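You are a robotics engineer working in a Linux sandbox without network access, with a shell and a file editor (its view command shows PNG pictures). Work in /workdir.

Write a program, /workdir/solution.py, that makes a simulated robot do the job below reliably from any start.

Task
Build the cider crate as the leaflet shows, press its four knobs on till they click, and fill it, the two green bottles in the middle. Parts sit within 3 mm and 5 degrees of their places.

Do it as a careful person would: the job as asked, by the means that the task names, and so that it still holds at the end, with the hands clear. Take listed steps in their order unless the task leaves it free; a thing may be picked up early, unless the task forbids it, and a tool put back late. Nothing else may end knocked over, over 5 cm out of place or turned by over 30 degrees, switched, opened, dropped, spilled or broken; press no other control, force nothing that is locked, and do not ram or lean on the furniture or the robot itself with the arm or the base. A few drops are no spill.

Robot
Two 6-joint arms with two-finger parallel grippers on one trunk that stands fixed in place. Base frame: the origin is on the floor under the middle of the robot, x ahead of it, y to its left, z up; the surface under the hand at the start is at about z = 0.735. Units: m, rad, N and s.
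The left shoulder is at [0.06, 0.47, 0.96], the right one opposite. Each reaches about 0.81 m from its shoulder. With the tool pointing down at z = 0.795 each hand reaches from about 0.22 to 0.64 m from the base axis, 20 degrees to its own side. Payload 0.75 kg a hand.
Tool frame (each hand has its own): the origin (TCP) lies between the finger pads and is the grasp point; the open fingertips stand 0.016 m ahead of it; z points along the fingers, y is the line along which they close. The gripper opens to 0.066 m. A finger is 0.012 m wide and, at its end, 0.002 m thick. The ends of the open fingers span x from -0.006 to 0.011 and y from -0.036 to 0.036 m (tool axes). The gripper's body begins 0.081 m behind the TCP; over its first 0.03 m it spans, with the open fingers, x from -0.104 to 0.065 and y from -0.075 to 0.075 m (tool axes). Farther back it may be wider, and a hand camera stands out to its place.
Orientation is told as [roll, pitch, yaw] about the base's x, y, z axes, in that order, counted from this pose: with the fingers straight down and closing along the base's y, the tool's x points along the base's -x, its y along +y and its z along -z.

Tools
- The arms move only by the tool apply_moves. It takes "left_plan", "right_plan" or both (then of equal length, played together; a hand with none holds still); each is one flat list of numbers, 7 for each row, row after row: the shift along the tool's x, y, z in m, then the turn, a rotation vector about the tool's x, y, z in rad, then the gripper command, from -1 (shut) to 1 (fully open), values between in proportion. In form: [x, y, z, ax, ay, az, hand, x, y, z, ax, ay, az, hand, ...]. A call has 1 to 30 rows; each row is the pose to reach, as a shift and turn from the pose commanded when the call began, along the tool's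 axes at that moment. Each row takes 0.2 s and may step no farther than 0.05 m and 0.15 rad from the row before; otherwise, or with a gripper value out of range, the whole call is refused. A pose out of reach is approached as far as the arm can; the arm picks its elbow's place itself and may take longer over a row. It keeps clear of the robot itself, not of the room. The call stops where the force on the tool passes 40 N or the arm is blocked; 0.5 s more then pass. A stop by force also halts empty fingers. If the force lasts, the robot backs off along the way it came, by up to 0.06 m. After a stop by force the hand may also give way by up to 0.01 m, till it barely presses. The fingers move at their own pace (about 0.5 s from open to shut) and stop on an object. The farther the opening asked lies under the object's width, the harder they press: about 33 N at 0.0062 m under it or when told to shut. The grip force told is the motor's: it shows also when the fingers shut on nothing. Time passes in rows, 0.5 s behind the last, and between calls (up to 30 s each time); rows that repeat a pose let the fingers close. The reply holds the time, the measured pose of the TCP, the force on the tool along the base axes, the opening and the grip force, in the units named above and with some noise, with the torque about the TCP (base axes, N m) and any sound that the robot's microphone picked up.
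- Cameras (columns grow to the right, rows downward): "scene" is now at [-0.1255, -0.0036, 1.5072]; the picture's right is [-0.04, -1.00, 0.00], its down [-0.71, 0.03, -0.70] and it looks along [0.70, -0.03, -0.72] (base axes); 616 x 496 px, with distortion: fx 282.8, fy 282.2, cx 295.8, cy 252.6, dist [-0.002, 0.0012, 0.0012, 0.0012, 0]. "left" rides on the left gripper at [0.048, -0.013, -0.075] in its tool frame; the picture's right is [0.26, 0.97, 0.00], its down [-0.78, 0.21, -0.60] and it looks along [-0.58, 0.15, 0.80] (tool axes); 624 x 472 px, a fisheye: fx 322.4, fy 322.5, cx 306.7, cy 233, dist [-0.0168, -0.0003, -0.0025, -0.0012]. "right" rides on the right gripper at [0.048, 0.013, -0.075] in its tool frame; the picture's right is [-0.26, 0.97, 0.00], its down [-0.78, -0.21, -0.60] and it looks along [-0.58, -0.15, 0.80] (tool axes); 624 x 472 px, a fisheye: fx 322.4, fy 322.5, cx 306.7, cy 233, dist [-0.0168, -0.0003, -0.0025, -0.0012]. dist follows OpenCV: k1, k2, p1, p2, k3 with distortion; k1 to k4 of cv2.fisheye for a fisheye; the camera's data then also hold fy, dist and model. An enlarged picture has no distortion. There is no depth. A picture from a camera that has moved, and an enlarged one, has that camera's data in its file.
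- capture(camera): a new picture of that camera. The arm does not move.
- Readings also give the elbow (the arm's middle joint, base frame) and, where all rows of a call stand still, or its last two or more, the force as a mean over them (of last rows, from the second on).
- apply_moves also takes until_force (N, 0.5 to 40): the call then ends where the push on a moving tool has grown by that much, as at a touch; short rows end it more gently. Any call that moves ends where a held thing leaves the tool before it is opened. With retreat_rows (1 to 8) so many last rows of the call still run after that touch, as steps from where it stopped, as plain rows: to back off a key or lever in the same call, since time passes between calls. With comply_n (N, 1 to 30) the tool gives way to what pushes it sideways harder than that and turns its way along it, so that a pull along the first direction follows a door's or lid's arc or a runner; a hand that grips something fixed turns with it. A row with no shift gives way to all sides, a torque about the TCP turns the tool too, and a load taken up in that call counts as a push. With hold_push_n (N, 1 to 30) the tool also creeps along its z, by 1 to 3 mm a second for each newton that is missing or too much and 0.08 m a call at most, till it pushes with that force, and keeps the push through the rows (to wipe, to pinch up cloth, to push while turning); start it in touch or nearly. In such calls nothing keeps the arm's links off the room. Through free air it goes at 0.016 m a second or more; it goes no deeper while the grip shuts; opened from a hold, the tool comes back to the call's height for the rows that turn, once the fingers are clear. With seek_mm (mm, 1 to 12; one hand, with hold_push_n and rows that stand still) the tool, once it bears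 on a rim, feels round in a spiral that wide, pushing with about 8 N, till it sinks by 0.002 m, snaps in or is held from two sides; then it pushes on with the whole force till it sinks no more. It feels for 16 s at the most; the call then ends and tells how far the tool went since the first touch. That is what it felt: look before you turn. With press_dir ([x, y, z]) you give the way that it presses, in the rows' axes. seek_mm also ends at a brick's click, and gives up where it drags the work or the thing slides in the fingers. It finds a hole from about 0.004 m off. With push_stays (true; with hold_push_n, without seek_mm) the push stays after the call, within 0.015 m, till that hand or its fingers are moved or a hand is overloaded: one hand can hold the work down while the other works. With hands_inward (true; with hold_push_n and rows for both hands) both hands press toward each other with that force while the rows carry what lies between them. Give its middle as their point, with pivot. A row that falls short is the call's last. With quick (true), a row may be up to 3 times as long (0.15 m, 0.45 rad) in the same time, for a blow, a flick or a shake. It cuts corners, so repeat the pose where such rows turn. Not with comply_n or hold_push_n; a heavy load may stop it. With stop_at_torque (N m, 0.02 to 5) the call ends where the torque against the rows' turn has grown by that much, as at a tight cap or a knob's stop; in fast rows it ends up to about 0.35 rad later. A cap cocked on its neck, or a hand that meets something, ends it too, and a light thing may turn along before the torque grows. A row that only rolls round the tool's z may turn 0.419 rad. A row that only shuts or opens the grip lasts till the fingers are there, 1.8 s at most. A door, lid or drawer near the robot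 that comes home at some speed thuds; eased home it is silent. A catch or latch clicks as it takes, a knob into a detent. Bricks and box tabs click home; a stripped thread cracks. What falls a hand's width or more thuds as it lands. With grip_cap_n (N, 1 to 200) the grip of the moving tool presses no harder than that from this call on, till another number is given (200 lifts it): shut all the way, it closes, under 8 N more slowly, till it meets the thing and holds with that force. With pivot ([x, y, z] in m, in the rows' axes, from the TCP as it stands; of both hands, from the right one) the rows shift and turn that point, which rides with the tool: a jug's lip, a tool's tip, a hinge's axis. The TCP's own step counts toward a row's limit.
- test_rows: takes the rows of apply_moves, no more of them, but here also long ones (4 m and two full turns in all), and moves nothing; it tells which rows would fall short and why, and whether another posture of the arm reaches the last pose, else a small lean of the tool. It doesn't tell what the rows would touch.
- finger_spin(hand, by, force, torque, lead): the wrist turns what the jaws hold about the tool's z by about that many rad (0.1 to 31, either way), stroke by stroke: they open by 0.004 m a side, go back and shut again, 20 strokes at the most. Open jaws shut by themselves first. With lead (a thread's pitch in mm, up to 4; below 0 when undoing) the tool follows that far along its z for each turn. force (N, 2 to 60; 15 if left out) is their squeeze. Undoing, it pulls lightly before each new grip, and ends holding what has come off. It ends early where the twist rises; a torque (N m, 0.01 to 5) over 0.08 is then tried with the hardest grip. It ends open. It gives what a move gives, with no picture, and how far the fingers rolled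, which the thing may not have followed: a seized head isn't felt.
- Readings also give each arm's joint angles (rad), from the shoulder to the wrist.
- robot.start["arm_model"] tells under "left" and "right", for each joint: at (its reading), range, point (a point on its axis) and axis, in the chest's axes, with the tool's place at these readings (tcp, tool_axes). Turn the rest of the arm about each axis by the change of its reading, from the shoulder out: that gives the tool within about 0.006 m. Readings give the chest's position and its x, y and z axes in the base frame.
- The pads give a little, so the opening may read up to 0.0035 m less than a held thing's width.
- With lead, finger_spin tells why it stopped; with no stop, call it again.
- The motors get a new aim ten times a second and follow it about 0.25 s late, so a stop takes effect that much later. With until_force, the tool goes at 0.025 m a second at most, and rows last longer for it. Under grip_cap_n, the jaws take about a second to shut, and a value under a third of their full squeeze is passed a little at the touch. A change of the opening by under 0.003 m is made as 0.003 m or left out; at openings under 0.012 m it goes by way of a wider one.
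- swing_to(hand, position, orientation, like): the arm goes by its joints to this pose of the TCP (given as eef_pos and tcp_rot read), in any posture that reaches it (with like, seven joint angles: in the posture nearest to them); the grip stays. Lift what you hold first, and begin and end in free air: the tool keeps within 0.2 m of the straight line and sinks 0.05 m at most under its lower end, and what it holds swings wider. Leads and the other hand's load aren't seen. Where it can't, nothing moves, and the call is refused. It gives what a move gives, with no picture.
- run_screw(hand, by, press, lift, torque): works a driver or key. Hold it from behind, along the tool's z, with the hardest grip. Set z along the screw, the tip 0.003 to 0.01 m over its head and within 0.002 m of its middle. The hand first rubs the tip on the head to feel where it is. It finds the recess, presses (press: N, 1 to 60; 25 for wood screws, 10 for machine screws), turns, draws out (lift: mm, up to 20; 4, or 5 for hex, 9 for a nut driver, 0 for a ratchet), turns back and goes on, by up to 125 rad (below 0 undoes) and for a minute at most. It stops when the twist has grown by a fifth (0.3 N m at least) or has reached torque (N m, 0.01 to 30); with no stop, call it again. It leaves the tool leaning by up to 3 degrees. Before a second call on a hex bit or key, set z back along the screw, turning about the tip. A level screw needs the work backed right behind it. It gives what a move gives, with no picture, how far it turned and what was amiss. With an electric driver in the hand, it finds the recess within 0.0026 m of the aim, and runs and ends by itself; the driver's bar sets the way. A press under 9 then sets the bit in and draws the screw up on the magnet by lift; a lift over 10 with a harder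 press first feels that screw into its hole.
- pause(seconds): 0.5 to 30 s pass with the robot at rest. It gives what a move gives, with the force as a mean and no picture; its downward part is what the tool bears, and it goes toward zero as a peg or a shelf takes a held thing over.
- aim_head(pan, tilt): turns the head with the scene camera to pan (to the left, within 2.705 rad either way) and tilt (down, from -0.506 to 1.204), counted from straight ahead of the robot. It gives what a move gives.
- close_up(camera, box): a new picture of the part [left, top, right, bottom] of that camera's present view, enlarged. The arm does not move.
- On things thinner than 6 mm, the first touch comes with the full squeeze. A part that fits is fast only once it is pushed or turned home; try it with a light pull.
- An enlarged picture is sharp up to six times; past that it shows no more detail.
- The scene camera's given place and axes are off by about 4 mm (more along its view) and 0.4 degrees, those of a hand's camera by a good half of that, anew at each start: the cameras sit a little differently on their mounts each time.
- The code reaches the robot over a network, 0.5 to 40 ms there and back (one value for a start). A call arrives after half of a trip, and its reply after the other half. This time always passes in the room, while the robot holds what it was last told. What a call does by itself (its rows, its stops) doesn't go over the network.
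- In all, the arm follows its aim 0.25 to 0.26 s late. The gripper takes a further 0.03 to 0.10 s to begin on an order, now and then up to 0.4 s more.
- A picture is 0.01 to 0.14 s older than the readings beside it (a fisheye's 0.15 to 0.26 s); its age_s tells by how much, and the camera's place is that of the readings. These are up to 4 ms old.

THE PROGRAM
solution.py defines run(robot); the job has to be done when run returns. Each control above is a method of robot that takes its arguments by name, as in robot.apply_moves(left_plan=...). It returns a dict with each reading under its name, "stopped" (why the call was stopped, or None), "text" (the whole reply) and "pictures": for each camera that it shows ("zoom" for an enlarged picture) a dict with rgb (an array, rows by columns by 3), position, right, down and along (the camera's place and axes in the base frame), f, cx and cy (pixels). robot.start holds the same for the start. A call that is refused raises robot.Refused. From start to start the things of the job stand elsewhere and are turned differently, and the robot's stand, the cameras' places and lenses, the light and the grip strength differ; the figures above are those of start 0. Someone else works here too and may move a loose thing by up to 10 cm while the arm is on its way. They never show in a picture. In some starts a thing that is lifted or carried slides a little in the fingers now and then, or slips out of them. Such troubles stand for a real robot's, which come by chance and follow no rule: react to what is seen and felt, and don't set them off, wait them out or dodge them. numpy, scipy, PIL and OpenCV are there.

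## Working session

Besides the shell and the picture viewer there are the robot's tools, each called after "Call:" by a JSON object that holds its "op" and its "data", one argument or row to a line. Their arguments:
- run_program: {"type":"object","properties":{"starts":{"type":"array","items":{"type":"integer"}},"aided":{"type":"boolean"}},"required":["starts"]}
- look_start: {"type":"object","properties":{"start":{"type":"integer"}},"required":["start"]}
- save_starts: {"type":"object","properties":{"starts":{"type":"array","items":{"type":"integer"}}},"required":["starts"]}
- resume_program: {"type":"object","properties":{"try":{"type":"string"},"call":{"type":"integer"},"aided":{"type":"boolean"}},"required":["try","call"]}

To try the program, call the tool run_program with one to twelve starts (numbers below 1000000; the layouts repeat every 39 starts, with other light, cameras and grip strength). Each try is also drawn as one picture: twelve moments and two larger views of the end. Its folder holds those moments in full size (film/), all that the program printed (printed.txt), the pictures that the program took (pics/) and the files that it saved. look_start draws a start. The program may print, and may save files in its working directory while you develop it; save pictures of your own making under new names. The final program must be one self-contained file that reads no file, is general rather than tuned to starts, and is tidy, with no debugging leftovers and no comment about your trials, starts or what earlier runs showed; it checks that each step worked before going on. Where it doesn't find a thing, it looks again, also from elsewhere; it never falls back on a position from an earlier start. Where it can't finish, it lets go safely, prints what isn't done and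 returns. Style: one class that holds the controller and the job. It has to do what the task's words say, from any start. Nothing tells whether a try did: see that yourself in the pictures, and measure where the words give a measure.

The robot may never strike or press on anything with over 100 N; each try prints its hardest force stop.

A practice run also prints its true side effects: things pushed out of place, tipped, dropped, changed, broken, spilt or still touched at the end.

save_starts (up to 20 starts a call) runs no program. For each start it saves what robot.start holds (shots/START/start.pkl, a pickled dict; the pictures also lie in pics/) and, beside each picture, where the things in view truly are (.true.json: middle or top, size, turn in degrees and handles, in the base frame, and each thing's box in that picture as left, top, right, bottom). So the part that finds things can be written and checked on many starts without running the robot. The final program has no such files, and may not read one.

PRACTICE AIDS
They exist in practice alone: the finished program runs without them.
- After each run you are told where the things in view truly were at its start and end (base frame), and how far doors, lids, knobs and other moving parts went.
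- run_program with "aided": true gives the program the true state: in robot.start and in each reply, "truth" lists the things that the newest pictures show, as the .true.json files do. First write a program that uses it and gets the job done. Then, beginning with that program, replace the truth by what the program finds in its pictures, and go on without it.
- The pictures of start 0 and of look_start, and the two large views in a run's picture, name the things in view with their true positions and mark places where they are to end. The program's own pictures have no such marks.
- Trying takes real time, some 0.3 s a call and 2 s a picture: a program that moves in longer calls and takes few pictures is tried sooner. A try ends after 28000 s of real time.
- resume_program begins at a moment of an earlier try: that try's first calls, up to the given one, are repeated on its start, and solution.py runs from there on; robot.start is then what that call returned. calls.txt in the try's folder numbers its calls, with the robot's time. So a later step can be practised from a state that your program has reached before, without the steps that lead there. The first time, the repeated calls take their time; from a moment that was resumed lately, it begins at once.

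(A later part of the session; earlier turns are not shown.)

Call:
{"op": "run_program", "data": {
  "starts": [12,13,14,15,16,17,18,19,20]
}}

```text
start 12: the program ran to its end; ended at 36 s after 15 calls; force stops 0; side effects: none; picture: runs/024_start12/film.png
truly, at the start (base frame, m): crate floor middle [0.475, 0.01, 0.785], turned -89.0 degrees; short slat middle [0.537, 0.194, 0.744], turned 13.0 degrees; long slat middle [0.297, 0.345, 0.744], turned -80.0 degrees; short slat middle [0.52, 0.256, 0.744], turned 0.0 degrees; long slat middle [0.372, 0.281, 0.744], turned -95.0 degrees; short slat middle [0.502, 0.323, 0.744], turned -3.0 degrees; long slat middle [0.286, 0.032, 0.744], turned -93.0 degrees; short slat middle [0.537, 0.402, 0.744], turned -8.0 degrees; long slat middle [0.348, 0.003, 0.744], turned -93.0 degrees; cross divider middle [0.34, -0.18, 0.773], turned 0.0 degrees; cross divider middle [0.34, -0.23, 0.773], turned 0.0 degrees; stubby cider bottle middle [0.502, -0.212, 0.82], turned -74.0 degrees; stubby apple juice bottle middle [0.487, -0.296, 0.82], turned -84.0 degrees; stubby cider bottle middle [0.369, -0.406, 0.82], turned 171.0 degrees; stubby cider bottle middle [0.681, -0.265, 0.82], turned 144.0 degrees; stubby apple juice bottle middle [0.59, -0.277, 0.82], turned -88.0 degrees
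truly, at the end (base frame, m): crate floor middle [0.475, 0.01, 0.785], turned -89.0 degrees; short slat middle [0.537, 0.194, 0.744], turned 13.0 degrees; long slat middle [0.297, 0.345, 0.744], turned -80.0 degrees; short slat middle [0.52, 0.256, 0.744], turned 0.0 degrees; long slat middle [0.372, 0.281, 0.744], turned -95.0 degrees; short slat middle [0.502, 0.323, 0.744], turned -3.0 degrees; long slat middle [0.286, 0.032, 0.744], turned -93.0 degrees; short slat middle [0.537, 0.402, 0.744], turned -8.0 degrees; long slat middle [0.348, 0.003, 0.744], turned -93.0 degrees; cross divider middle [0.34, -0.18, 0.773], turned 0.0 degrees; cross divider middle [0.34, -0.23, 0.773], turned 0.0 degrees; stubby cider bottle middle [0.502, -0.212, 0.82], turned -74.0 degrees; stubby apple juice bottle middle [0.487, -0.296, 0.82], turned -84.0 degrees; stubby cider bottle middle [0.369, -0.406, 0.82], turned 171.0 degrees; stubby cider bottle middle [0.681, -0.265, 0.82], turned 144.0 degrees; stubby apple juice bottle middle [0.59, -0.277, 0.82], turned -88.0 degrees
missing [] [] 23 2

start 13: the program ran to its end; ended at 35 s after 15 calls; force stops 0; side effects: none; picture: runs/024_start13/film.png
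truly, at the start (base frame, m): crate floor middle [0.524, 0.03, 0.785], turned -89.0 degrees; short slat middle [0.533, 0.264, 0.744], turned 144.0 degrees; long slat middle [0.255, 0.221, 0.744], turned 93.0 degrees; short slat middle [0.488, 0.462, 0.744], turned -177.0 degrees; long slat middle [0.317, 0.399, 0.744], turned -82.0 degrees; short slat middle [0.526, 0.364, 0.744], turned 8.0 degrees; long slat middle [0.309, 0.08, 0.744], turned -93.0 degrees; short slat middle [0.52, 0.418, 0.744], turned 0.0 degrees; long slat middle [0.372, 0.051, 0.744], turned -91.0 degrees; cross divider middle [0.34, -0.13, 0.773], turned 0.0 degrees; cross divider middle [0.34, -0.18, 0.773], turned 0.0 degrees; stubby cider bottle middle [0.524, -0.165, 0.82], turned 9.0 degrees; stubby apple juice bottle middle [0.496, -0.256, 0.82], turned -100.0 degrees; stubby cider bottle middle [0.48, -0.349, 0.82], turned -85.0 degrees; stubby cider bottle middle [0.606, -0.159, 0.82], turned -4.0 degrees; stubby apple juice bottle middle [0.69, -0.226, 0.82], turned -155.0 degrees
truly, at the end (base frame, m): crate floor middle [0.524, 0.03, 0.785], turned -89.0 degrees; short slat middle [0.533, 0.264, 0.744], turned 144.0 degrees; long slat middle [0.255, 0.221, 0.744], turned 93.0 degrees; short slat middle [0.488, 0.462, 0.744], turned -177.0 degrees; long slat middle [0.317, 0.399, 0.744], turned -82.0 degrees; short slat middle [0.526, 0.364, 0.744], turned 8.0 degrees; long slat middle [0.309, 0.08, 0.744], turned -93.0 degrees; short slat middle [0.52, 0.418, 0.744], turned 0.0 degrees; long slat middle [0.372, 0.051, 0.744], turned -91.0 degrees; cross divider middle [0.34, -0.13, 0.773], turned 0.0 degrees; cross divider middle [0.34, -0.18, 0.773], turned 0.0 degrees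; stubby cider bottle middle [0.524, -0.165, 0.82], turned 9.0 degrees; stubby apple juice bottle middle [0.496, -0.256, 0.82], turned -100.0 degrees; stubby cider bottle middle [0.48, -0.349, 0.82], turned -85.0 degrees; stubby cider bottle middle [0.606, -0.159, 0.82], turned -4.0 degrees; stubby apple juice bottle middle [0.69, -0.226, 0.82], turned -155.0 degrees
missing [] [] 22 2

start 14: the program ran to its end; ended at 35 s after 15 calls; force stops 0; side effects: none; picture: runs/024_start14/film.png
truly, at the start (base frame, m): crate floor middle [0.503, 0.091, 0.785], turned -91.0 degrees; short slat middle [0.506, 0.301, 0.744], turned -10.0 degrees; long slat middle [0.306, 0.462, 0.744], turned -82.0 degrees; short slat middle [0.52, 0.356, 0.744], turned 0.0 degrees; long slat middle [0.375, 0.384, 0.744], turned 89.0 degrees; short slat middle [0.524, 0.431, 0.744], turned 4.0 degrees; long slat middle [0.301, 0.124, 0.744], turned 90.0 degrees; short slat middle [0.548, 0.549, 0.744], turned 164.0 degrees; long slat middle [0.372, 0.118, 0.744], turned -88.0 degrees; cross divider middle [0.34, -0.08, 0.773], turned 0.0 degrees; cross divider middle [0.34, -0.13, 0.773], turned 0.0 degrees; stubby cider bottle middle [0.457, -0.089, 0.82], turned -174.0 degrees; stubby apple juice bottle middle [0.441, -0.19, 0.82], turned -83.0 degrees; stubby cider bottle middle [0.463, -0.289, 0.82], turned -98.0 degrees; stubby cider bottle middle [0.549, -0.099, 0.82], turned -80.0 degrees; stubby apple juice bottle middle [0.641, -0.201, 0.82], turned -94.0 degrees
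truly, at the end (base frame, m): crate floor middle [0.503, 0.091, 0.785], turned -91.0 degrees; short slat middle [0.506, 0.301, 0.744], turned -10.0 degrees; long slat middle [0.306, 0.462, 0.744], turned -82.0 degrees; short slat middle [0.52, 0.356, 0.744], turned 0.0 degrees; long slat middle [0.375, 0.384, 0.744], turned 89.0 degrees; short slat middle [0.524, 0.431, 0.744], turned 4.0 degrees; long slat middle [0.301, 0.124, 0.744], turned 90.0 degrees; short slat middle [0.548, 0.549, 0.744], turned 164.0 degrees; long slat middle [0.372, 0.118, 0.744], turned -88.0 degrees; cross divider middle [0.34, -0.08, 0.773], turned 0.0 degrees; cross divider middle [0.34, -0.13, 0.773], turned 0.0 degrees; stubby cider bottle middle [0.457, -0.089, 0.82], turned -174.0 degrees; stubby apple juice bottle middle [0.441, -0.19, 0.82], turned -83.0 degrees; stubby cider bottle middle [0.463, -0.289, 0.82], turned -98.0 degrees; stubby cider bottle middle [0.549, -0.099, 0.82], turned -80.0 degrees; stubby apple juice bottle middle [0.641, -0.201, 0.82], turned -94.0 degrees
missing [] [] 23 2

start 15: the program ran to its end; ended at 36 s after 15 calls; force stops 0; side effects: none; picture: runs/024_start15/film.png
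truly, at the start (base frame, m): crate floor middle [0.54, 0.028, 0.785], turned -97.0 degrees; short slat middle [0.502, 0.206, 0.744], turned 0.0 degrees; long slat middle [0.282, 0.334, 0.744], turned -79.0 degrees; short slat middle [0.634, 0.262, 0.744], turned -2.0 degrees; long slat middle [0.362, 0.334, 0.744], turned 99.0 degrees; short slat middle [0.651, 0.34, 0.744], turned -174.0 degrees; long slat middle [0.277, 0.07, 0.744], turned -85.0 degrees; short slat middle [0.517, 0.492, 0.744], turned -48.0 degrees; long slat middle [0.352, 0.073, 0.744], turned -79.0 degrees; cross divider middle [0.34, -0.18, 0.773], turned 0.0 degrees; cross divider middle [0.34, -0.23, 0.773], turned 0.0 degrees; stubby cider bottle middle [0.518, -0.184, 0.82], turned -76.0 degrees; stubby apple juice bottle middle [0.447, -0.298, 0.82], turned 29.0 degrees; stubby cider bottle middle [0.459, -0.408, 0.82], turned -87.0 degrees; stubby cider bottle middle [0.665, -0.278, 0.82], turned -12.0 degrees; stubby apple juice bottle middle [0.571, -0.301, 0.82], turned -115.0 degrees
truly, at the end (base frame, m): crate floor middle [0.54, 0.028, 0.785], turned -97.0 degrees; short slat middle [0.502, 0.206, 0.744], turned 0.0 degrees; long slat middle [0.282, 0.334, 0.744], turned -79.0 degrees; short slat middle [0.634, 0.262, 0.744], turned -2.0 degrees; long slat middle [0.362, 0.334, 0.744], turned 99.0 degrees; short slat middle [0.651, 0.34, 0.744], turned -174.0 degrees; long slat middle [0.277, 0.07, 0.744], turned -85.0 degrees; short slat middle [0.517, 0.492, 0.744], turned -48.0 degrees; long slat middle [0.352, 0.073, 0.744], turned -79.0 degrees; cross divider middle [0.34, -0.18, 0.773], turned 0.0 degrees; cross divider middle [0.34, -0.23, 0.773], turned 0.0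 degrees; stubby cider bottle middle [0.518, -0.184, 0.82], turned -76.0 degrees; stubby apple juice bottle middle [0.447, -0.298, 0.82], turned 29.0 degrees; stubby cider bottle middle [0.459, -0.408, 0.82], turned -87.0 degrees; stubby cider bottle middle [0.665, -0.278, 0.82], turned -12.0 degrees; stubby apple juice bottle middle [0.571, -0.301, 0.82], turned -115.0 degrees
missing [] [] 22 2

start 16: the program ran to its end; ended at 36 s after 15 calls; force stops 0; side effects: none; picture: runs/024_start16/film.png
truly, at the start (base frame, m): crate floor middle [0.538, 0.098, 0.785], turned -84.0 degrees; short slat middle [0.566, 0.28, 0.744], turned 11.0 degrees; long slat middle [0.315, 0.407, 0.744], turned -90.0 degrees; short slat middle [0.548, 0.345, 0.744], turned -7.0 degrees; long slat middle [0.388, 0.418, 0.744], turned -86.0 degrees; short slat middle [0.579, 0.397, 0.744], turned 2.0 degrees; long slat middle [0.271, 0.095, 0.744], turned -84.0 degrees; short slat middle [0.507, 0.576, 0.744], turned 43.0 degrees; long slat middle [0.396, 0.089, 0.744], turned -86.0 degrees; cross divider middle [0.34, -0.08, 0.773], turned 0.0 degrees; cross divider middle [0.34, -0.13, 0.773], turned 0.0 degrees; stubby cider bottle middle [0.477, -0.09, 0.82], turned -83.0 degrees; stubby apple juice bottle middle [0.48, -0.198, 0.82], turned -112.0 degrees; stubby cider bottle middle [0.465, -0.286, 0.82], turned -100.0 degrees; stubby cider bottle middle [0.583, -0.096, 0.82], turned -73.0 degrees; stubby apple juice bottle middle [0.602, -0.21, 0.82], turned -90.0 degrees
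truly, at the end (base frame, m): crate floor middle [0.538, 0.098, 0.785], turned -84.0 degrees; short slat middle [0.566, 0.28, 0.744], turned 11.0 degrees; long slat middle [0.315, 0.407, 0.744], turned -90.0 degrees; short slat middle [0.548, 0.345, 0.744], turned -7.0 degrees; long slat middle [0.388, 0.418, 0.744], turned -86.0 degrees; short slat middle [0.579, 0.397, 0.744], turned 2.0 degrees; long slat middle [0.271, 0.095, 0.744], turned -84.0 degrees; short slat middle [0.507, 0.576, 0.744], turned 43.0 degrees; long slat middle [0.396, 0.089, 0.744], turned -86.0 degrees; cross divider middle [0.34, -0.08, 0.773], turned 0.0 degrees; cross divider middle [0.34, -0.13, 0.773], turned 0.0 degrees; stubby cider bottle middle [0.477, -0.09, 0.82], turned -83.0 degrees; stubby apple juice bottle middle [0.48, -0.198, 0.82], turned -112.0 degrees; stubby cider bottle middle [0.465, -0.286, 0.82], turned -100.0 degrees; stubby cider bottle middle [0.583, -0.096, 0.82], turned -73.0 degrees; stubby apple juice bottle middle [0.602, -0.21, 0.82], turned -90.0 degrees
missing [] [] 23 2

start 17: the program ran to its end; ended at 36 s after 15 calls; force stops 0; side effects: none; picture: runs/024_start17/film.png
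truly, at the start (base frame, m): crate floor middle [0.495, 0.029, 0.785], turned -94.0 degrees; short slat middle [0.492, 0.202, 0.744], turned 176.0 degrees; long slat middle [0.298, 0.236, 0.744], turned 88.0 degrees; short slat middle [0.489, 0.258, 0.744], turned 8.0 degrees; long slat middle [0.354, 0.275, 0.744], turned -85.0 degrees; short slat middle [0.484, 0.459, 0.744], turned -8.0 degrees; long slat middle [0.273, -0.038, 0.744], turned -86.0 degrees; short slat middle [0.656, 0.383, 0.744], turned 15.0 degrees; long slat middle [0.363, 0.013, 0.744], turned -87.0 degrees; cross divider middle [0.34, -0.18, 0.773], turned 0.0 degrees; cross divider middle [0.34, -0.23, 0.773], turned 0.0 degrees; stubby cider bottle middle [0.555, -0.215, 0.82], turned -68.0 degrees; stubby apple juice bottle middle [0.45, -0.29, 0.82], turned -95.0 degrees; stubby cider bottle middle [0.441, -0.413, 0.82], turned -162.0 degrees; stubby cider bottle middle [0.659, -0.282, 0.82], turned 18.0 degrees; stubby apple juice bottle middle [0.57, -0.295, 0.82], turned -90.0 degrees
truly, at the end (base frame, m): crate floor middle [0.495, 0.029, 0.785], turned -94.0 degrees; short slat middle [0.492, 0.202, 0.744], turned 176.0 degrees; long slat middle [0.298, 0.236, 0.744], turned 88.0 degrees; short slat middle [0.489, 0.258, 0.744], turned 8.0 degrees; long slat middle [0.354, 0.275, 0.744], turned -85.0 degrees; short slat middle [0.484, 0.459, 0.744], turned -8.0 degrees; long slat middle [0.273, -0.038, 0.744], turned -86.0 degrees; short slat middle [0.656, 0.383, 0.744], turned 15.0 degrees; long slat middle [0.363, 0.013, 0.744], turned -87.0 degrees; cross divider middle [0.34, -0.18, 0.773], turned 0.0 degrees; cross divider middle [0.34, -0.23, 0.773], turned 0.0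 degrees; stubby cider bottle middle [0.555, -0.215, 0.82], turned -68.0 degrees; stubby apple juice bottle middle [0.45, -0.29, 0.82], turned -95.0 degrees; stubby cider bottle middle [0.441, -0.413, 0.82], turned -162.0 degrees; stubby cider bottle middle [0.659, -0.282, 0.82], turned 18.0 degrees; stubby apple juice bottle middle [0.57, -0.295, 0.82], turned -90.0 degrees
missing [] [] 23 2

start 18: the program ran to its end; ended at 36 s after 15 calls; force stops 0; side effects: none; picture: runs/024_start18/film.png
truly, at the start (base frame, m): crate floor middle [0.487, -0.068, 0.785], turned -93.0 degrees; short slat middle [0.539, 0.174, 0.744], turned 158.0 degrees; long slat middle [0.279, 0.266, 0.744], turned 81.0 degrees; short slat middle [0.529, 0.098, 0.744], turned 179.0 degrees; long slat middle [0.385, 0.268, 0.744], turned -88.0 degrees; short slat middle [0.532, 0.4, 0.744], turned -145.0 degrees; long slat middle [0.272, -0.006, 0.744], turned -84.0 degrees; short slat middle [0.554, 0.276, 0.744], turned -13.0 degrees; long slat middle [0.35, -0.034, 0.744], turned -84.0 degrees; cross divider middle [0.34, -0.23, 0.773], turned 0.0 degrees; cross divider middle [0.34, -0.28, 0.773], turned 0.0 degrees; stubby cider bottle middle [0.518, -0.262, 0.82], turned -121.0 degrees; stubby apple juice bottle middle [0.469, -0.352, 0.82], turned -100.0 degrees; stubby cider bottle middle [0.444, -0.473, 0.82], turned -51.0 degrees; stubby cider bottle middle [0.776, -0.36, 0.82], turned 34.0 degrees; stubby apple juice bottle middle [0.557, -0.358, 0.82], turned -95.0 degrees
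truly, at the end (base frame, m): crate floor middle [0.487, -0.068, 0.785], turned -93.0 degrees; short slat middle [0.539, 0.174, 0.744], turned 158.0 degrees; long slat middle [0.279, 0.266, 0.744], turned 81.0 degrees; short slat middle [0.529, 0.098, 0.744], turned 179.0 degrees; long slat middle [0.385, 0.268, 0.744], turned -88.0 degrees; short slat middle [0.532, 0.4, 0.744], turned -145.0 degrees; long slat middle [0.272, -0.006, 0.744], turned -84.0 degrees; short slat middle [0.554, 0.276, 0.744], turned -13.0 degrees; long slat middle [0.35, -0.034, 0.744], turned -84.0 degrees; cross divider middle [0.34, -0.23, 0.773], turned 0.0 degrees; cross divider middle [0.34, -0.28, 0.773], turned 0.0 degrees; stubby cider bottle middle [0.518, -0.262, 0.82], turned -121.0 degrees; stubby apple juice bottle middle [0.469, -0.352, 0.82], turned -100.0 degrees; stubby cider bottle middle [0.444, -0.473, 0.82], turned -51.0 degrees; stubby cider bottle middle [0.776, -0.36, 0.82], turned 34.0 degrees; stubby apple juice bottle middle [0.557, -0.358, 0.82], turned -95.0 degrees
missing [] [] 23 2

start 19: the program ran to its end; ended at 6 s after 7 calls; force stops 0; side effects: none; picture: runs/024_start19/film.png
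truly, at the start (base frame, m): crate floor middle [0.531, -0.084, 0.785], turned -100.0 degrees; short slat middle [0.553, 0.1, 0.744], turned 1.0 degrees; long slat middle [0.275, 0.169, 0.744], turned 88.0 degrees; short slat middle [0.522, 0.162, 0.744], turned 3.0 degrees; long slat middle [0.356, 0.197, 0.744], turned -91.0 degrees; short slat middle [0.591, 0.238, 0.744], turned 17.0 degrees; long slat middle [0.295, -0.111, 0.744], turned -83.0 degrees; short slat middle [0.563, 0.379, 0.744], turned -50.0 degrees; long slat middle [0.377, -0.073, 0.744], turned -98.0 degrees; cross divider middle [0.34, -0.28, 0.773], turned 0.0 degrees; cross divider middle [0.34, -0.33, 0.773], turned 0.0 degrees; stubby cider bottle middle [0.557, -0.304, 0.82], turned -82.0 degrees; stubby apple juice bottle middle [0.468, -0.391, 0.82], turned 124.0 degrees; stubby cider bottle middle [0.459, -0.499, 0.82], turned -90.0 degrees; stubby cider bottle middle [0.657, -0.39, 0.82], turned -132.0 degrees; stubby apple juice bottle middle [0.557, -0.393, 0.82], turned -94.0 degrees
truly, at the end (base frame, m): crate floor middle [0.531, -0.084, 0.785], turned -100.0 degrees; short slat middle [0.553, 0.1, 0.744], turned 1.0 degrees; long slat middle [0.275, 0.169, 0.744], turned 88.0 degrees; short slat middle [0.522, 0.162, 0.744], turned 3.0 degrees; long slat middle [0.356, 0.197, 0.744], turned -91.0 degrees; short slat middle [0.591, 0.238, 0.744], turned 17.0 degrees; long slat middle [0.295, -0.111, 0.744], turned -83.0 degrees; short slat middle [0.563, 0.379, 0.744], turned -50.0 degrees; long slat middle [0.377, -0.073, 0.744], turned -98.0 degrees; cross divider middle [0.34, -0.28, 0.773], turned 0.0 degrees; cross divider middle [0.34, -0.33, 0.773], turned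 0.0 degrees; stubby cider bottle middle [0.557, -0.304, 0.82], turned -82.0 degrees; stubby apple juice bottle middle [0.468, -0.391, 0.82], turned 124.0 degrees; stubby cider bottle middle [0.459, -0.499, 0.82], turned -90.0 degrees; stubby cider bottle middle [0.657, -0.39, 0.82], turned -132.0 degrees; stubby apple juice bottle middle [0.557, -0.393, 0.82], turned -94.0 degrees
Traceback (most recent call last):
  File "solution.py", line 1901, in run
    b.start_up(); m=b.missing()
    ~~~~~~~~~~^^
  File "solution.py", line 1365, in start_up
    self.survey()
    ~~~~~~~~~~~^^
  File "solution.py", line 1890, in survey
    try: super().survey()
         ~~~~~~~~~~~~~~^^
  File "solution.py", line 1329, in survey
    self.find_crate(views)
    ~~~~~~~~~~~~~~~^^^^^^^
  File "solution.py", line 1312, in find_crate
    raise RuntimeError("the crate is not to be seen")
RuntimeError: the crate is not to be seen

start 20: the program ran to its end; ended at 36 s after 15 calls; force stops 0; side effects: none; picture: runs/024_start20/film.png
truly, at the start (base frame, m): crate floor middle [0.51, -0.09, 0.785], turned -74.0 degrees; short slat middle [0.559, 0.095, 0.744], turned -5.0 degrees; long slat middle [0.419, 0.35, 0.744], turned -178.0 degrees; short slat middle [0.565, 0.143, 0.744], turned -2.0 degrees; long slat middle [0.351, 0.177, 0.744], turned -91.0 degrees; short slat middle [0.586, 0.215, 0.744], turned 7.0 degrees; long slat middle [0.275, -0.045, 0.744], turned -91.0 degrees; short slat middle [0.614, 0.288, 0.744], turned -11.0 degrees; long slat middle [0.345, -0.107, 0.744], turned -82.0 degrees; cross divider middle [0.34, -0.28, 0.773], turned 0.0 degrees; cross divider middle [0.34, -0.33, 0.773], turned 0.0 degrees; stubby cider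 bottle middle [0.466, -0.302, 0.82], turned -122.0 degrees; stubby apple juice bottle middle [0.486, -0.407, 0.82], turned -78.0 degrees; stubby cider bottle middle [0.451, -0.513, 0.82], turned -100.0 degrees; stubby cider bottle middle [0.735, -0.373, 0.82], turned -100.0 degrees; stubby apple juice bottle middle [0.611, -0.313, 0.82], turned -73.0 degrees
truly, at the end (base frame, m): crate floor middle [0.51, -0.09, 0.785], turned -74.0 degrees; short slat middle [0.559, 0.095, 0.744], turned -5.0 degrees; long slat middle [0.419, 0.35, 0.744], turned -178.0 degrees; short slat middle [0.565, 0.143, 0.744], turned -2.0 degrees; long slat middle [0.351, 0.177, 0.744], turned -91.0 degrees; short slat middle [0.586, 0.215, 0.744], turned 7.0 degrees; long slat middle [0.275, -0.045, 0.744], turned -91.0 degrees; short slat middle [0.614, 0.288, 0.744], turned -11.0 degrees; long slat middle [0.345, -0.107, 0.744], turned -82.0 degrees; cross divider middle [0.34, -0.28, 0.773], turned 0.0 degrees; cross divider middle [0.34, -0.33, 0.773], turned 0.0 degrees; stubby cider bottle middle [0.466, -0.302, 0.82], turned -122.0 degrees; stubby apple juice bottle middle [0.486, -0.407, 0.82], turned -78.0 degrees; stubby cider bottle middle [0.451, -0.513, 0.82], turned -100.0 degrees; stubby cider bottle middle [0.735, -0.373, 0.82], turned -100.0 degrees; stubby apple juice bottle middle [0.611, -0.313, 0.82], turned -73.0 degrees
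missing [] [] 23 2
```

Call:
{"op": "run_program", "data": {
  "starts": [21,22,23,24,25,26,27,28,29]
}}

```text
start 21: the program ran to its end; ended at 36 s after 15 calls; force stops 0; side effects: none; picture: runs/025_start21/film.png
truly, at the start (base frame, m): crate floor middle [0.494, 0.028, 0.785], turned 101.0 degrees; short slat middle [0.434, 0.278, 0.744], turned 85.0 degrees; long slat middle [0.295, 0.356, 0.744], turned -89.0 degrees; short slat middle [0.654, 0.306, 0.744], turned -176.0 degrees; long slat middle [0.341, 0.365, 0.744], turned -88.0 degrees; short slat middle [0.529, 0.498, 0.744], turned -169.0 degrees; long slat middle [0.293, 0.062, 0.744], turned -94.0 degrees; short slat middle [0.592, 0.386, 0.744], turned -3.0 degrees; long slat middle [0.343, 0.088, 0.744], turned -90.0 degrees; cross divider middle [0.34, -0.13, 0.773], turned 0.0 degrees; cross divider middle [0.34, -0.18, 0.773], turned 0.0 degrees; stubby cider bottle middle [0.486, -0.165, 0.82], turned 177.0 degrees; stubby apple juice bottle middle [0.442, -0.244, 0.82], turned -103.0 degrees; stubby cider bottle middle [0.438, -0.346, 0.82], turned 158.0 degrees; stubby cider bottle middle [0.57, -0.155, 0.82], turned -90.0 degrees; stubby apple juice bottle middle [0.528, -0.245, 0.82], turned 10.0 degrees
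truly, at the end (base frame, m): crate floor middle [0.494, 0.028, 0.785], turned 101.0 degrees; short slat middle [0.434, 0.278, 0.744], turned 85.0 degrees; long slat middle [0.295, 0.356, 0.744], turned -89.0 degrees; short slat middle [0.654, 0.306, 0.744], turned -176.0 degrees; long slat middle [0.341, 0.365, 0.744], turned -88.0 degrees; short slat middle [0.529, 0.498, 0.744], turned -169.0 degrees; long slat middle [0.293, 0.062, 0.744], turned -94.0 degrees; short slat middle [0.592, 0.386, 0.744], turned -3.0 degrees; long slat middle [0.343, 0.088, 0.744], turned -90.0 degrees; cross divider middle [0.34, -0.13, 0.773], turned 0.0 degrees; cross divider middle [0.34, -0.18, 0.773], turned 0.0 degrees; stubby cider bottle middle [0.486, -0.165, 0.82], turned 177.0 degrees; stubby apple juice bottle middle [0.442, -0.244, 0.82], turned -103.0 degrees; stubby cider bottle middle [0.438, -0.346, 0.82], turned 158.0 degrees; stubby cider bottle middle [0.57, -0.155, 0.82], turned -90.0 degrees; stubby apple juice bottle middle [0.528, -0.245, 0.82], turned 10.0 degrees
missing [] [] 23 2

start 22: the program ran to its end; ended at 36 s after 15 calls; force stops 0; side effects: none; picture: runs/025_start22/film.png
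truly, at the start (base frame, m): crate floor middle [0.574, 0.175, 0.785], turned -97.0 degrees; short slat middle [0.562, 0.343, 0.744], turned -2.0 degrees; long slat middle [0.33, 0.438, 0.744], turned 98.0 degrees; short slat middle [0.557, 0.404, 0.744], turned 0.0 degrees; long slat middle [0.418, 0.423, 0.744], turned -84.0 degrees; short slat middle [0.602, 0.451, 0.744], turned 174.0 degrees; long slat middle [0.325, 0.16, 0.744], turned -83.0 degrees; short slat middle [0.589, 0.619, 0.744], turned 70.0 degrees; long slat middle [0.408, 0.151, 0.744], turned -86.0 degrees; cross divider middle [0.39, -0.03, 0.773], turned 0.0 degrees; cross divider middle [0.39, -0.08, 0.773], turned 0.0 degrees; stubby cider bottle middle [0.521, -0.03, 0.82], turned -145.0 degrees; stubby apple juice bottle middle [0.464, -0.149, 0.82], turned -166.0 degrees; stubby cider bottle middle [0.485, -0.255, 0.82], turned 169.0 degrees; stubby cider bottle middle [0.631, -0.052, 0.82], turned -29.0 degrees; stubby apple juice bottle middle [0.663, -0.137, 0.82], turned -98.0 degrees
truly, at the end (base frame, m): crate floor middle [0.574, 0.175, 0.785], turned -97.0 degrees; short slat middle [0.562, 0.343, 0.744], turned -2.0 degrees; long slat middle [0.33, 0.438, 0.744], turned 98.0 degrees; short slat middle [0.557, 0.404, 0.744], turned 0.0 degrees; long slat middle [0.418, 0.423, 0.744], turned -84.0 degrees; short slat middle [0.602, 0.451, 0.744], turned 174.0 degrees; long slat middle [0.325, 0.16, 0.744], turned -83.0 degrees; short slat middle [0.589, 0.619, 0.744], turned 70.0 degrees; long slat middle [0.408, 0.151, 0.744], turned -86.0 degrees; cross divider middle [0.39, -0.03, 0.773], turned 0.0 degrees; cross divider middle [0.39, -0.08, 0.773], turned 0.0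 degrees; stubby cider bottle middle [0.521, -0.03, 0.82], turned -145.0 degrees; stubby apple juice bottle middle [0.464, -0.149, 0.82], turned -166.0 degrees; stubby cider bottle middle [0.485, -0.255, 0.82], turned 169.0 degrees; stubby cider bottle middle [0.631, -0.052, 0.82], turned -29.0 degrees; stubby apple juice bottle middle [0.663, -0.137, 0.82], turned -98.0 degrees
missing [] [] 23 2

start 23: the program ran to its end; ended at 36 s after 15 calls; force stops 0; side effects: none; picture: runs/025_start23/film.png
truly, at the start (base frame, m): crate floor middle [0.507, 0.105, 0.785], turned -86.0 degrees; short slat middle [0.475, 0.282, 0.744], turned 11.0 degrees; long slat middle [0.302, 0.422, 0.744], turned -86.0 degrees; short slat middle [0.503, 0.356, 0.744], turned 8.0 degrees; long slat middle [0.352, 0.376, 0.744], turned -90.0 degrees; short slat middle [0.551, 0.423, 0.744], turned 2.0 degrees; long slat middle [0.297, 0.114, 0.744], turned -95.0 degrees; short slat middle [0.497, 0.567, 0.744], turned 135.0 degrees; long slat middle [0.365, 0.114, 0.744], turned -86.0 degrees; cross divider middle [0.34, -0.08, 0.773], turned 0.0 degrees; cross divider middle [0.34, -0.13, 0.773], turned 0.0 degrees; stubby cider bottle middle [0.562, -0.081, 0.82], turned -78.0 degrees; stubby apple juice bottle middle [0.467, -0.108, 0.82], turned 1.0 degrees; stubby cider bottle middle [0.442, -0.237, 0.82], turned 152.0 degrees; stubby cider bottle middle [0.685, -0.174, 0.82], turned -122.0 degrees; stubby apple juice bottle middle [0.579, -0.177, 0.82], turned 1.0 degrees
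truly, at the end (base frame, m): crate floor middle [0.507, 0.105, 0.785], turned -86.0 degrees; short slat middle [0.475, 0.282, 0.744], turned 11.0 degrees; long slat middle [0.302, 0.422, 0.744], turned -86.0 degrees; short slat middle [0.503, 0.356, 0.744], turned 8.0 degrees; long slat middle [0.352, 0.376, 0.744], turned -90.0 degrees; short slat middle [0.551, 0.423, 0.744], turned 2.0 degrees; long slat middle [0.297, 0.114, 0.744], turned -95.0 degrees; short slat middle [0.497, 0.567, 0.744], turned 135.0 degrees; long slat middle [0.365, 0.114, 0.744], turned -86.0 degrees; cross divider middle [0.34, -0.08, 0.773], turned 0.0 degrees; cross divider middle [0.34, -0.13, 0.773], turned 0.0 degrees; stubby cider bottle middle [0.562, -0.081, 0.82], turned -78.0 degrees; stubby apple juice bottle middle [0.467, -0.108, 0.82], turned 1.0 degrees; stubby cider bottle middle [0.442, -0.237, 0.82], turned 152.0 degrees; stubby cider bottle middle [0.685, -0.174, 0.82], turned -122.0 degrees; stubby apple juice bottle middle [0.579, -0.177, 0.82], turned 1.0 degrees
missing [] [] 23 2

start 24: the program ran to its end; ended at 6 s after 7 calls; force stops 0; side effects: none; picture: runs/025_start24/film.png
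truly, at the start (base frame, m): crate floor middle [0.522, -0.015, 0.785], turned -86.0 degrees; short slat middle [0.52, 0.2, 0.744], turned 0.0 degrees; long slat middle [0.333, 0.324, 0.744], turned 77.0 degrees; short slat middle [0.502, 0.251, 0.744], turned -169.0 degrees; long slat middle [0.498, 0.163, 0.744], turned 0.0 degrees; short slat middle [0.744, 0.277, 0.744], turned 20.0 degrees; long slat middle [0.296, 0.032, 0.744], turned -98.0 degrees; short slat middle [0.498, 0.4, 0.744], turned 155.0 degrees; long slat middle [0.376, -0.005, 0.744], turned -84.0 degrees; cross divider middle [0.34, -0.18, 0.773], turned 0.0 degrees; cross divider middle [0.34, -0.23, 0.773], turned 0.0 degrees; stubby cider bottle middle [0.486, -0.2, 0.82], turned -119.0 degrees; stubby apple juice bottle middle [0.465, -0.301, 0.82], turned -92.0 degrees; stubby cider bottle middle [0.484, -0.38, 0.82], turned -89.0 degrees; stubby cider bottle middle [0.603, -0.208, 0.82], turned -78.0 degrees; stubby apple juice bottle middle [0.574, -0.302, 0.82], turned -97.0 degrees
truly, at the end (base frame, m): crate floor middle [0.522, -0.015, 0.785], turned -86.0 degrees; short slat middle [0.52, 0.2, 0.744], turned 0.0 degrees; long slat middle [0.333, 0.324, 0.744], turned 77.0 degrees; short slat middle [0.502, 0.251, 0.744], turned -169.0 degrees; long slat middle [0.498, 0.163, 0.744], turned 0.0 degrees; short slat middle [0.744, 0.277, 0.744], turned 20.0 degrees; long slat middle [0.296, 0.032, 0.744], turned -98.0 degrees; short slat middle [0.498, 0.4, 0.744], turned 155.0 degrees; long slat middle [0.376, -0.005, 0.744], turned -84.0 degrees; cross divider middle [0.34, -0.18, 0.773], turned 0.0 degrees; cross divider middle [0.34, -0.23, 0.773], turned 0.0 degrees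; stubby cider bottle middle [0.486, -0.2, 0.82], turned -119.0 degrees; stubby apple juice bottle middle [0.465, -0.301, 0.82], turned -92.0 degrees; stubby cider bottle middle [0.484, -0.38, 0.82], turned -89.0 degrees; stubby cider bottle middle [0.603, -0.208, 0.82], turned -78.0 degrees; stubby apple juice bottle middle [0.574, -0.302, 0.82], turned -97.0 degrees
Traceback (most recent call last):
  File "solution.py", line 1901, in run
    b.start_up(); m=b.missing()
    ~~~~~~~~~~^^
  File "solution.py", line 1365, in start_up
    self.survey()
    ~~~~~~~~~~~^^
  File "solution.py", line 1890, in survey
    try: super().survey()
         ~~~~~~~~~~~~~~^^
  File "solution.py", line 1329, in survey
    self.find_crate(views)
    ~~~~~~~~~~~~~~~^^^^^^^
  File "solution.py", line 1312, in find_crate
    raise RuntimeError("the crate is not to be seen")
RuntimeError: the crate is not to be seen

start 25: the program ran to its end; ended at 6 s after 7 calls; force stops 0; side effects: none; picture: runs/025_start25/film.png
truly, at the start (base frame, m): crate floor middle [0.586, 0.073, 0.785], turned -79.0 degrees; short slat middle [0.54, 0.265, 0.744], turned 2.0 degrees; long slat middle [0.339, 0.374, 0.744], turned -90.0 degrees; short slat middle [0.57, 0.306, 0.744], turned 0.0 degrees; long slat middle [0.415, 0.366, 0.744], turned -95.0 degrees; short slat middle [0.582, 0.359, 0.744], turned -2.0 degrees; long slat middle [0.363, 0.076, 0.744], turned -88.0 degrees; short slat middle [0.495, 0.514, 0.744], turned 102.0 degrees; long slat middle [0.42, 0.066, 0.744], turned -83.0 degrees; cross divider middle [0.39, -0.13, 0.773], turned 0.0 degrees; cross divider middle [0.39, -0.18, 0.773], turned 0.0 degrees; stubby cider bottle middle [0.529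, -0.162, 0.82], turned -95.0 degrees; stubby apple juice bottle middle [0.552, -0.25, 0.82], turned -78.0 degrees; stubby cider bottle middle [0.452, -0.372, 0.82], turned -63.0 degrees; stubby cider bottle middle [0.646, -0.132, 0.82], turned -73.0 degrees; stubby apple juice bottle middle [0.731, -0.216, 0.82], turned -77.0 degrees
truly, at the end (base frame, m): crate floor middle [0.586, 0.073, 0.785], turned -79.0 degrees; short slat middle [0.54, 0.265, 0.744], turned 2.0 degrees; long slat middle [0.339, 0.374, 0.744], turned -90.0 degrees; short slat middle [0.57, 0.306, 0.744], turned 0.0 degrees; long slat middle [0.415, 0.366, 0.744], turned -95.0 degrees; short slat middle [0.582, 0.359, 0.744], turned -2.0 degrees; long slat middle [0.363, 0.076, 0.744], turned -88.0 degrees; short slat middle [0.495, 0.514, 0.744], turned 102.0 degrees; long slat middle [0.42, 0.066, 0.744], turned -83.0 degrees; cross divider middle [0.39, -0.13, 0.773], turned 0.0 degrees; cross divider middle [0.39, -0.18, 0.773], turned 0.0 degrees; stubby cider bottle middle [0.529, -0.162, 0.82], turned -95.0 degrees; stubby apple juice bottle middle [0.552, -0.25, 0.82], turned -78.0 degrees; stubby cider bottle middle [0.452, -0.372, 0.82], turned -63.0 degrees; stubby cider bottle middle [0.646, -0.132, 0.82], turned -73.0 degrees; stubby apple juice bottle middle [0.731, -0.216, 0.82], turned -77.0 degrees
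Traceback (most recent call last):
  File "solution.py", line 1901, in run
    b.start_up(); m=b.missing()
    ~~~~~~~~~~^^
  File "solution.py", line 1365, in start_up
    self.survey()
    ~~~~~~~~~~~^^
  File "solution.py", line 1890, in survey
    try: super().survey()
         ~~~~~~~~~~~~~~^^
  File "solution.py", line 1329, in survey
    self.find_crate(views)
    ~~~~~~~~~~~~~~~^^^^^^^
  File "solution.py", line 1312, in find_crate
    raise RuntimeError("the crate is not to be seen")
RuntimeError: the crate is not to be seen

start 26: the program ran to its end; ended at 36 s after 15 calls; force stops 0; side effects: none; picture: runs/025_start26/film.png
truly, at the start (base frame, m): crate floor middle [0.527, 0.115, 0.785], turned -85.0 degrees; short slat middle [0.52, 0.3, 0.744], turned 0.0 degrees; long slat middle [0.291, 0.415, 0.744], turned -82.0 degrees; short slat middle [0.555, 0.354, 0.744], turned 179.0 degrees; long slat middle [0.38, 0.407, 0.744], turned -94.0 degrees; short slat middle [0.517, 0.401, 0.744], turned 2.0 degrees; long slat middle [0.284, 0.139, 0.744], turned -95.0 degrees; short slat middle [0.582, 0.575, 0.744], turned -117.0 degrees; long slat middle [0.369, 0.114, 0.744], turned -95.0 degrees; cross divider middle [0.34, -0.08, 0.773], turned 0.0 degrees; cross divider middle [0.34, -0.13, 0.773], turned 0.0 degrees; stubby cider bottle middle [0.472, -0.098, 0.82], turned -89.0 degrees; stubby apple juice bottle middle [0.438, -0.191, 0.82], turned -73.0 degrees; stubby cider bottle middle [0.459, -0.3, 0.82], turned -75.0 degrees; stubby cider bottle middle [0.546, -0.071, 0.82], turned -90.0 degrees; stubby apple juice bottle middle [0.645, -0.213, 0.82], turned -100.0 degrees
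truly, at the end (base frame, m): crate floor middle [0.527, 0.115, 0.785], turned -85.0 degrees; short slat middle [0.52, 0.3, 0.744], turned 0.0 degrees; long slat middle [0.291, 0.415, 0.744], turned -82.0 degrees; short slat middle [0.555, 0.354, 0.744], turned 179.0 degrees; long slat middle [0.38, 0.407, 0.744], turned -94.0 degrees; short slat middle [0.517, 0.401, 0.744], turned 2.0 degrees; long slat middle [0.284, 0.139, 0.744], turned -95.0 degrees; short slat middle [0.582, 0.575, 0.744], turned -117.0 degrees; long slat middle [0.369, 0.114, 0.744], turned -95.0 degrees; cross divider middle [0.34, -0.08, 0.773], turned 0.0 degrees; cross divider middle [0.34, -0.13, 0.773], turned 0.0 degrees; stubby cider bottle middle [0.472, -0.098, 0.82], turned -89.0 degrees; stubby apple juice bottle middle [0.438, -0.191, 0.82], turned -73.0 degrees; stubby cider bottle middle [0.459, -0.3, 0.82], turned -75.0 degrees; stubby cider bottle middle [0.546, -0.071, 0.82], turned -90.0 degrees; stubby apple juice bottle middle [0.645, -0.213, 0.82], turned -100.0 degrees
missing [] [] 22 2

start 27: the program ran to its end; ended at 35 s after 15 calls; force stops 0; side effects: none; picture: runs/025_start27/film.png
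truly, at the start (base frame, m): crate floor middle [0.536, -0.029, 0.785], turned -89.0 degrees; short slat middle [0.546, 0.154, 0.744], turned 7.0 degrees; long slat middle [0.319, 0.237, 0.744], turned -85.0 degrees; short slat middle [0.594, 0.203, 0.744], turned 1.0 degrees; long slat middle [0.389, 0.269, 0.744], turned -88.0 degrees; short slat middle [0.517, 0.291, 0.744], turned -7.0 degrees; long slat middle [0.334, -0.06, 0.744], turned -87.0 degrees; short slat middle [0.613, 0.378, 0.744], turned -21.0 degrees; long slat middle [0.388, -0.064, 0.744], turned -91.0 degrees; cross divider middle [0.39, -0.23, 0.773], turned 0.0 degrees; cross divider middle [0.39, -0.28, 0.773], turned 0.0 degrees; stubby cider bottle middle [0.571, -0.237, 0.82], turned -101.0 degrees; stubby apple juice bottle middle [0.541, -0.338, 0.82], turned -80.0 degrees; stubby cider bottle middle [0.437, -0.405, 0.82], turned 12.0 degrees; stubby cider bottle middle [0.698, -0.365, 0.82], turned 90.0 degrees; stubby apple juice bottle middle [0.657, -0.257, 0.82], turned -80.0 degrees
truly, at the end (base frame, m): crate floor middle [0.536, -0.029, 0.785], turned -89.0 degrees; short slat middle [0.546, 0.154, 0.744], turned 7.0 degrees; long slat middle [0.319, 0.237, 0.744], turned -85.0 degrees; short slat middle [0.594, 0.203, 0.744], turned 1.0 degrees; long slat middle [0.389, 0.269, 0.744], turned -88.0 degrees; short slat middle [0.517, 0.291, 0.744], turned -7.0 degrees; long slat middle [0.334, -0.06, 0.744], turned -87.0 degrees; short slat middle [0.613, 0.378, 0.744], turned -21.0 degrees; long slat middle [0.388, -0.064, 0.744], turned -91.0 degrees; cross divider middle [0.39, -0.23, 0.773], turned 0.0 degrees; cross divider middle [0.39, -0.28, 0.773], turned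 0.0 degrees; stubby cider bottle middle [0.571, -0.237, 0.82], turned -101.0 degrees; stubby apple juice bottle middle [0.541, -0.338, 0.82], turned -80.0 degrees; stubby cider bottle middle [0.437, -0.405, 0.82], turned 12.0 degrees; stubby cider bottle middle [0.698, -0.365, 0.82], turned 90.0 degrees; stubby apple juice bottle middle [0.657, -0.257, 0.82], turned -80.0 degrees
missing [] [] 23 2

start 28: the program ran to its end; ended at 36 s after 15 calls; force stops 0; side effects: none; picture: runs/025_start28/film.png
truly, at the start (base frame, m): crate floor middle [0.506, 0.044, 0.785], turned -90.0 degrees; short slat middle [0.492, 0.247, 0.744], turned 1.0 degrees; long slat middle [0.298, 0.303, 0.744], turned -83.0 degrees; short slat middle [0.545, 0.496, 0.744], turned -8.0 degrees; long slat middle [0.354, 0.288, 0.744], turned -92.0 degrees; short slat middle [0.559, 0.316, 0.744], turned 180.0 degrees; long slat middle [0.268, 0.02, 0.744], turned -91.0 degrees; short slat middle [0.523, 0.396, 0.744], turned -1.0 degrees; long slat middle [0.375, -0.015, 0.744], turned -86.0 degrees; cross divider middle [0.34, -0.18, 0.773], turned 0.0 degrees; cross divider middle [0.34, -0.23, 0.773], turned 0.0 degrees; stubby cider bottle middle [0.493, -0.208, 0.82], turned -75.0 degrees; stubby apple juice bottle middle [0.425, -0.299, 0.82], turned -93.0 degrees; stubby cider bottle middle [0.447, -0.405, 0.82], turned 59.0 degrees; stubby cider bottle middle [0.575, -0.214, 0.82], turned 81.0 degrees; stubby apple juice bottle middle [0.715, -0.269, 0.82], turned -70.0 degrees
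truly, at the end (base frame, m): crate floor middle [0.506, 0.044, 0.785], turned -90.0 degrees; short slat middle [0.492, 0.247, 0.744], turned 1.0 degrees; long slat middle [0.298, 0.303, 0.744], turned -83.0 degrees; short slat middle [0.545, 0.496, 0.744], turned -8.0 degrees; long slat middle [0.354, 0.288, 0.744], turned -92.0 degrees; short slat middle [0.559, 0.316, 0.744], turned 180.0 degrees; long slat middle [0.268, 0.02, 0.744], turned -91.0 degrees; short slat middle [0.523, 0.396, 0.744], turned -1.0 degrees; long slat middle [0.375, -0.015, 0.744], turned -86.0 degrees; cross divider middle [0.34, -0.18, 0.773], turned 0.0 degrees; cross divider middle [0.34, -0.23, 0.773], turned 0.0 degrees; stubby cider bottle middle [0.493, -0.208, 0.82], turned -75.0 degrees; stubby apple juice bottle middle [0.425, -0.299, 0.82], turned -93.0 degrees; stubby cider bottle middle [0.447, -0.405, 0.82], turned 59.0 degrees; stubby cider bottle middle [0.575, -0.214, 0.82], turned 81.0 degrees; stubby apple juice bottle middle [0.715, -0.269, 0.82], turned -70.0 degrees
missing [] [] 22 2

start 29: the program ran to its end; ended at 35 s after 15 calls; force stops 0; side effects: none; picture: runs/025_start29/film.png
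truly, at the start (base frame, m): crate floor middle [0.504, -0.018, 0.785], turned -89.0 degrees; short slat middle [0.536, 0.184, 0.744], turned 16.0 degrees; long slat middle [0.272, 0.304, 0.744], turned -84.0 degrees; short slat middle [0.484, 0.258, 0.744], turned 1.0 degrees; long slat middle [0.332, 0.322, 0.744], turned -87.0 degrees; short slat middle [0.569, 0.327, 0.744], turned -15.0 degrees; long slat middle [0.278, 0.014, 0.744], turned -81.0 degrees; short slat middle [0.472, 0.387, 0.744], turned 180.0 degrees; long slat middle [0.379, 0.024, 0.744], turned -88.0 degrees; cross divider middle [0.34, -0.18, 0.773], turned 0.0 degrees; cross divider middle [0.34, -0.23, 0.773], turned 0.0 degrees; stubby cider bottle middle [0.48, -0.202, 0.82], turned 173.0 degrees; stubby apple juice bottle middle [0.489, -0.286, 0.82], turned -109.0 degrees; stubby cider bottle middle [0.429, -0.404, 0.82], turned -14.0 degrees; stubby cider bottle middle [0.686, -0.31, 0.82], turned 32.0 degrees; stubby apple juice bottle middle [0.596, -0.268, 0.82], turned -107.0 degrees
truly, at the end (base frame, m): crate floor middle [0.504, -0.018, 0.785], turned -89.0 degrees; short slat middle [0.536, 0.184, 0.744], turned 16.0 degrees; long slat middle [0.272, 0.304, 0.744], turned -84.0 degrees; short slat middle [0.484, 0.258, 0.744], turned 1.0 degrees; long slat middle [0.332, 0.322, 0.744], turned -87.0 degrees; short slat middle [0.569, 0.327, 0.744], turned -15.0 degrees; long slat middle [0.278, 0.014, 0.744], turned -81.0 degrees; short slat middle [0.472, 0.387, 0.744], turned 180.0 degrees; long slat middle [0.379, 0.024, 0.744], turned -88.0 degrees; cross divider middle [0.34, -0.18, 0.773], turned 0.0 degrees; cross divider middle [0.34, -0.23, 0.773], turned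 0.0 degrees; stubby cider bottle middle [0.48, -0.202, 0.82], turned 173.0 degrees; stubby apple juice bottle middle [0.489, -0.286, 0.82], turned -109.0 degrees; stubby cider bottle middle [0.429, -0.404, 0.82], turned -14.0 degrees; stubby cider bottle middle [0.686, -0.31, 0.82], turned 32.0 degrees; stubby apple juice bottle middle [0.596, -0.268, 0.82], turned -107.0 degrees
missing [] [] 23 2
```

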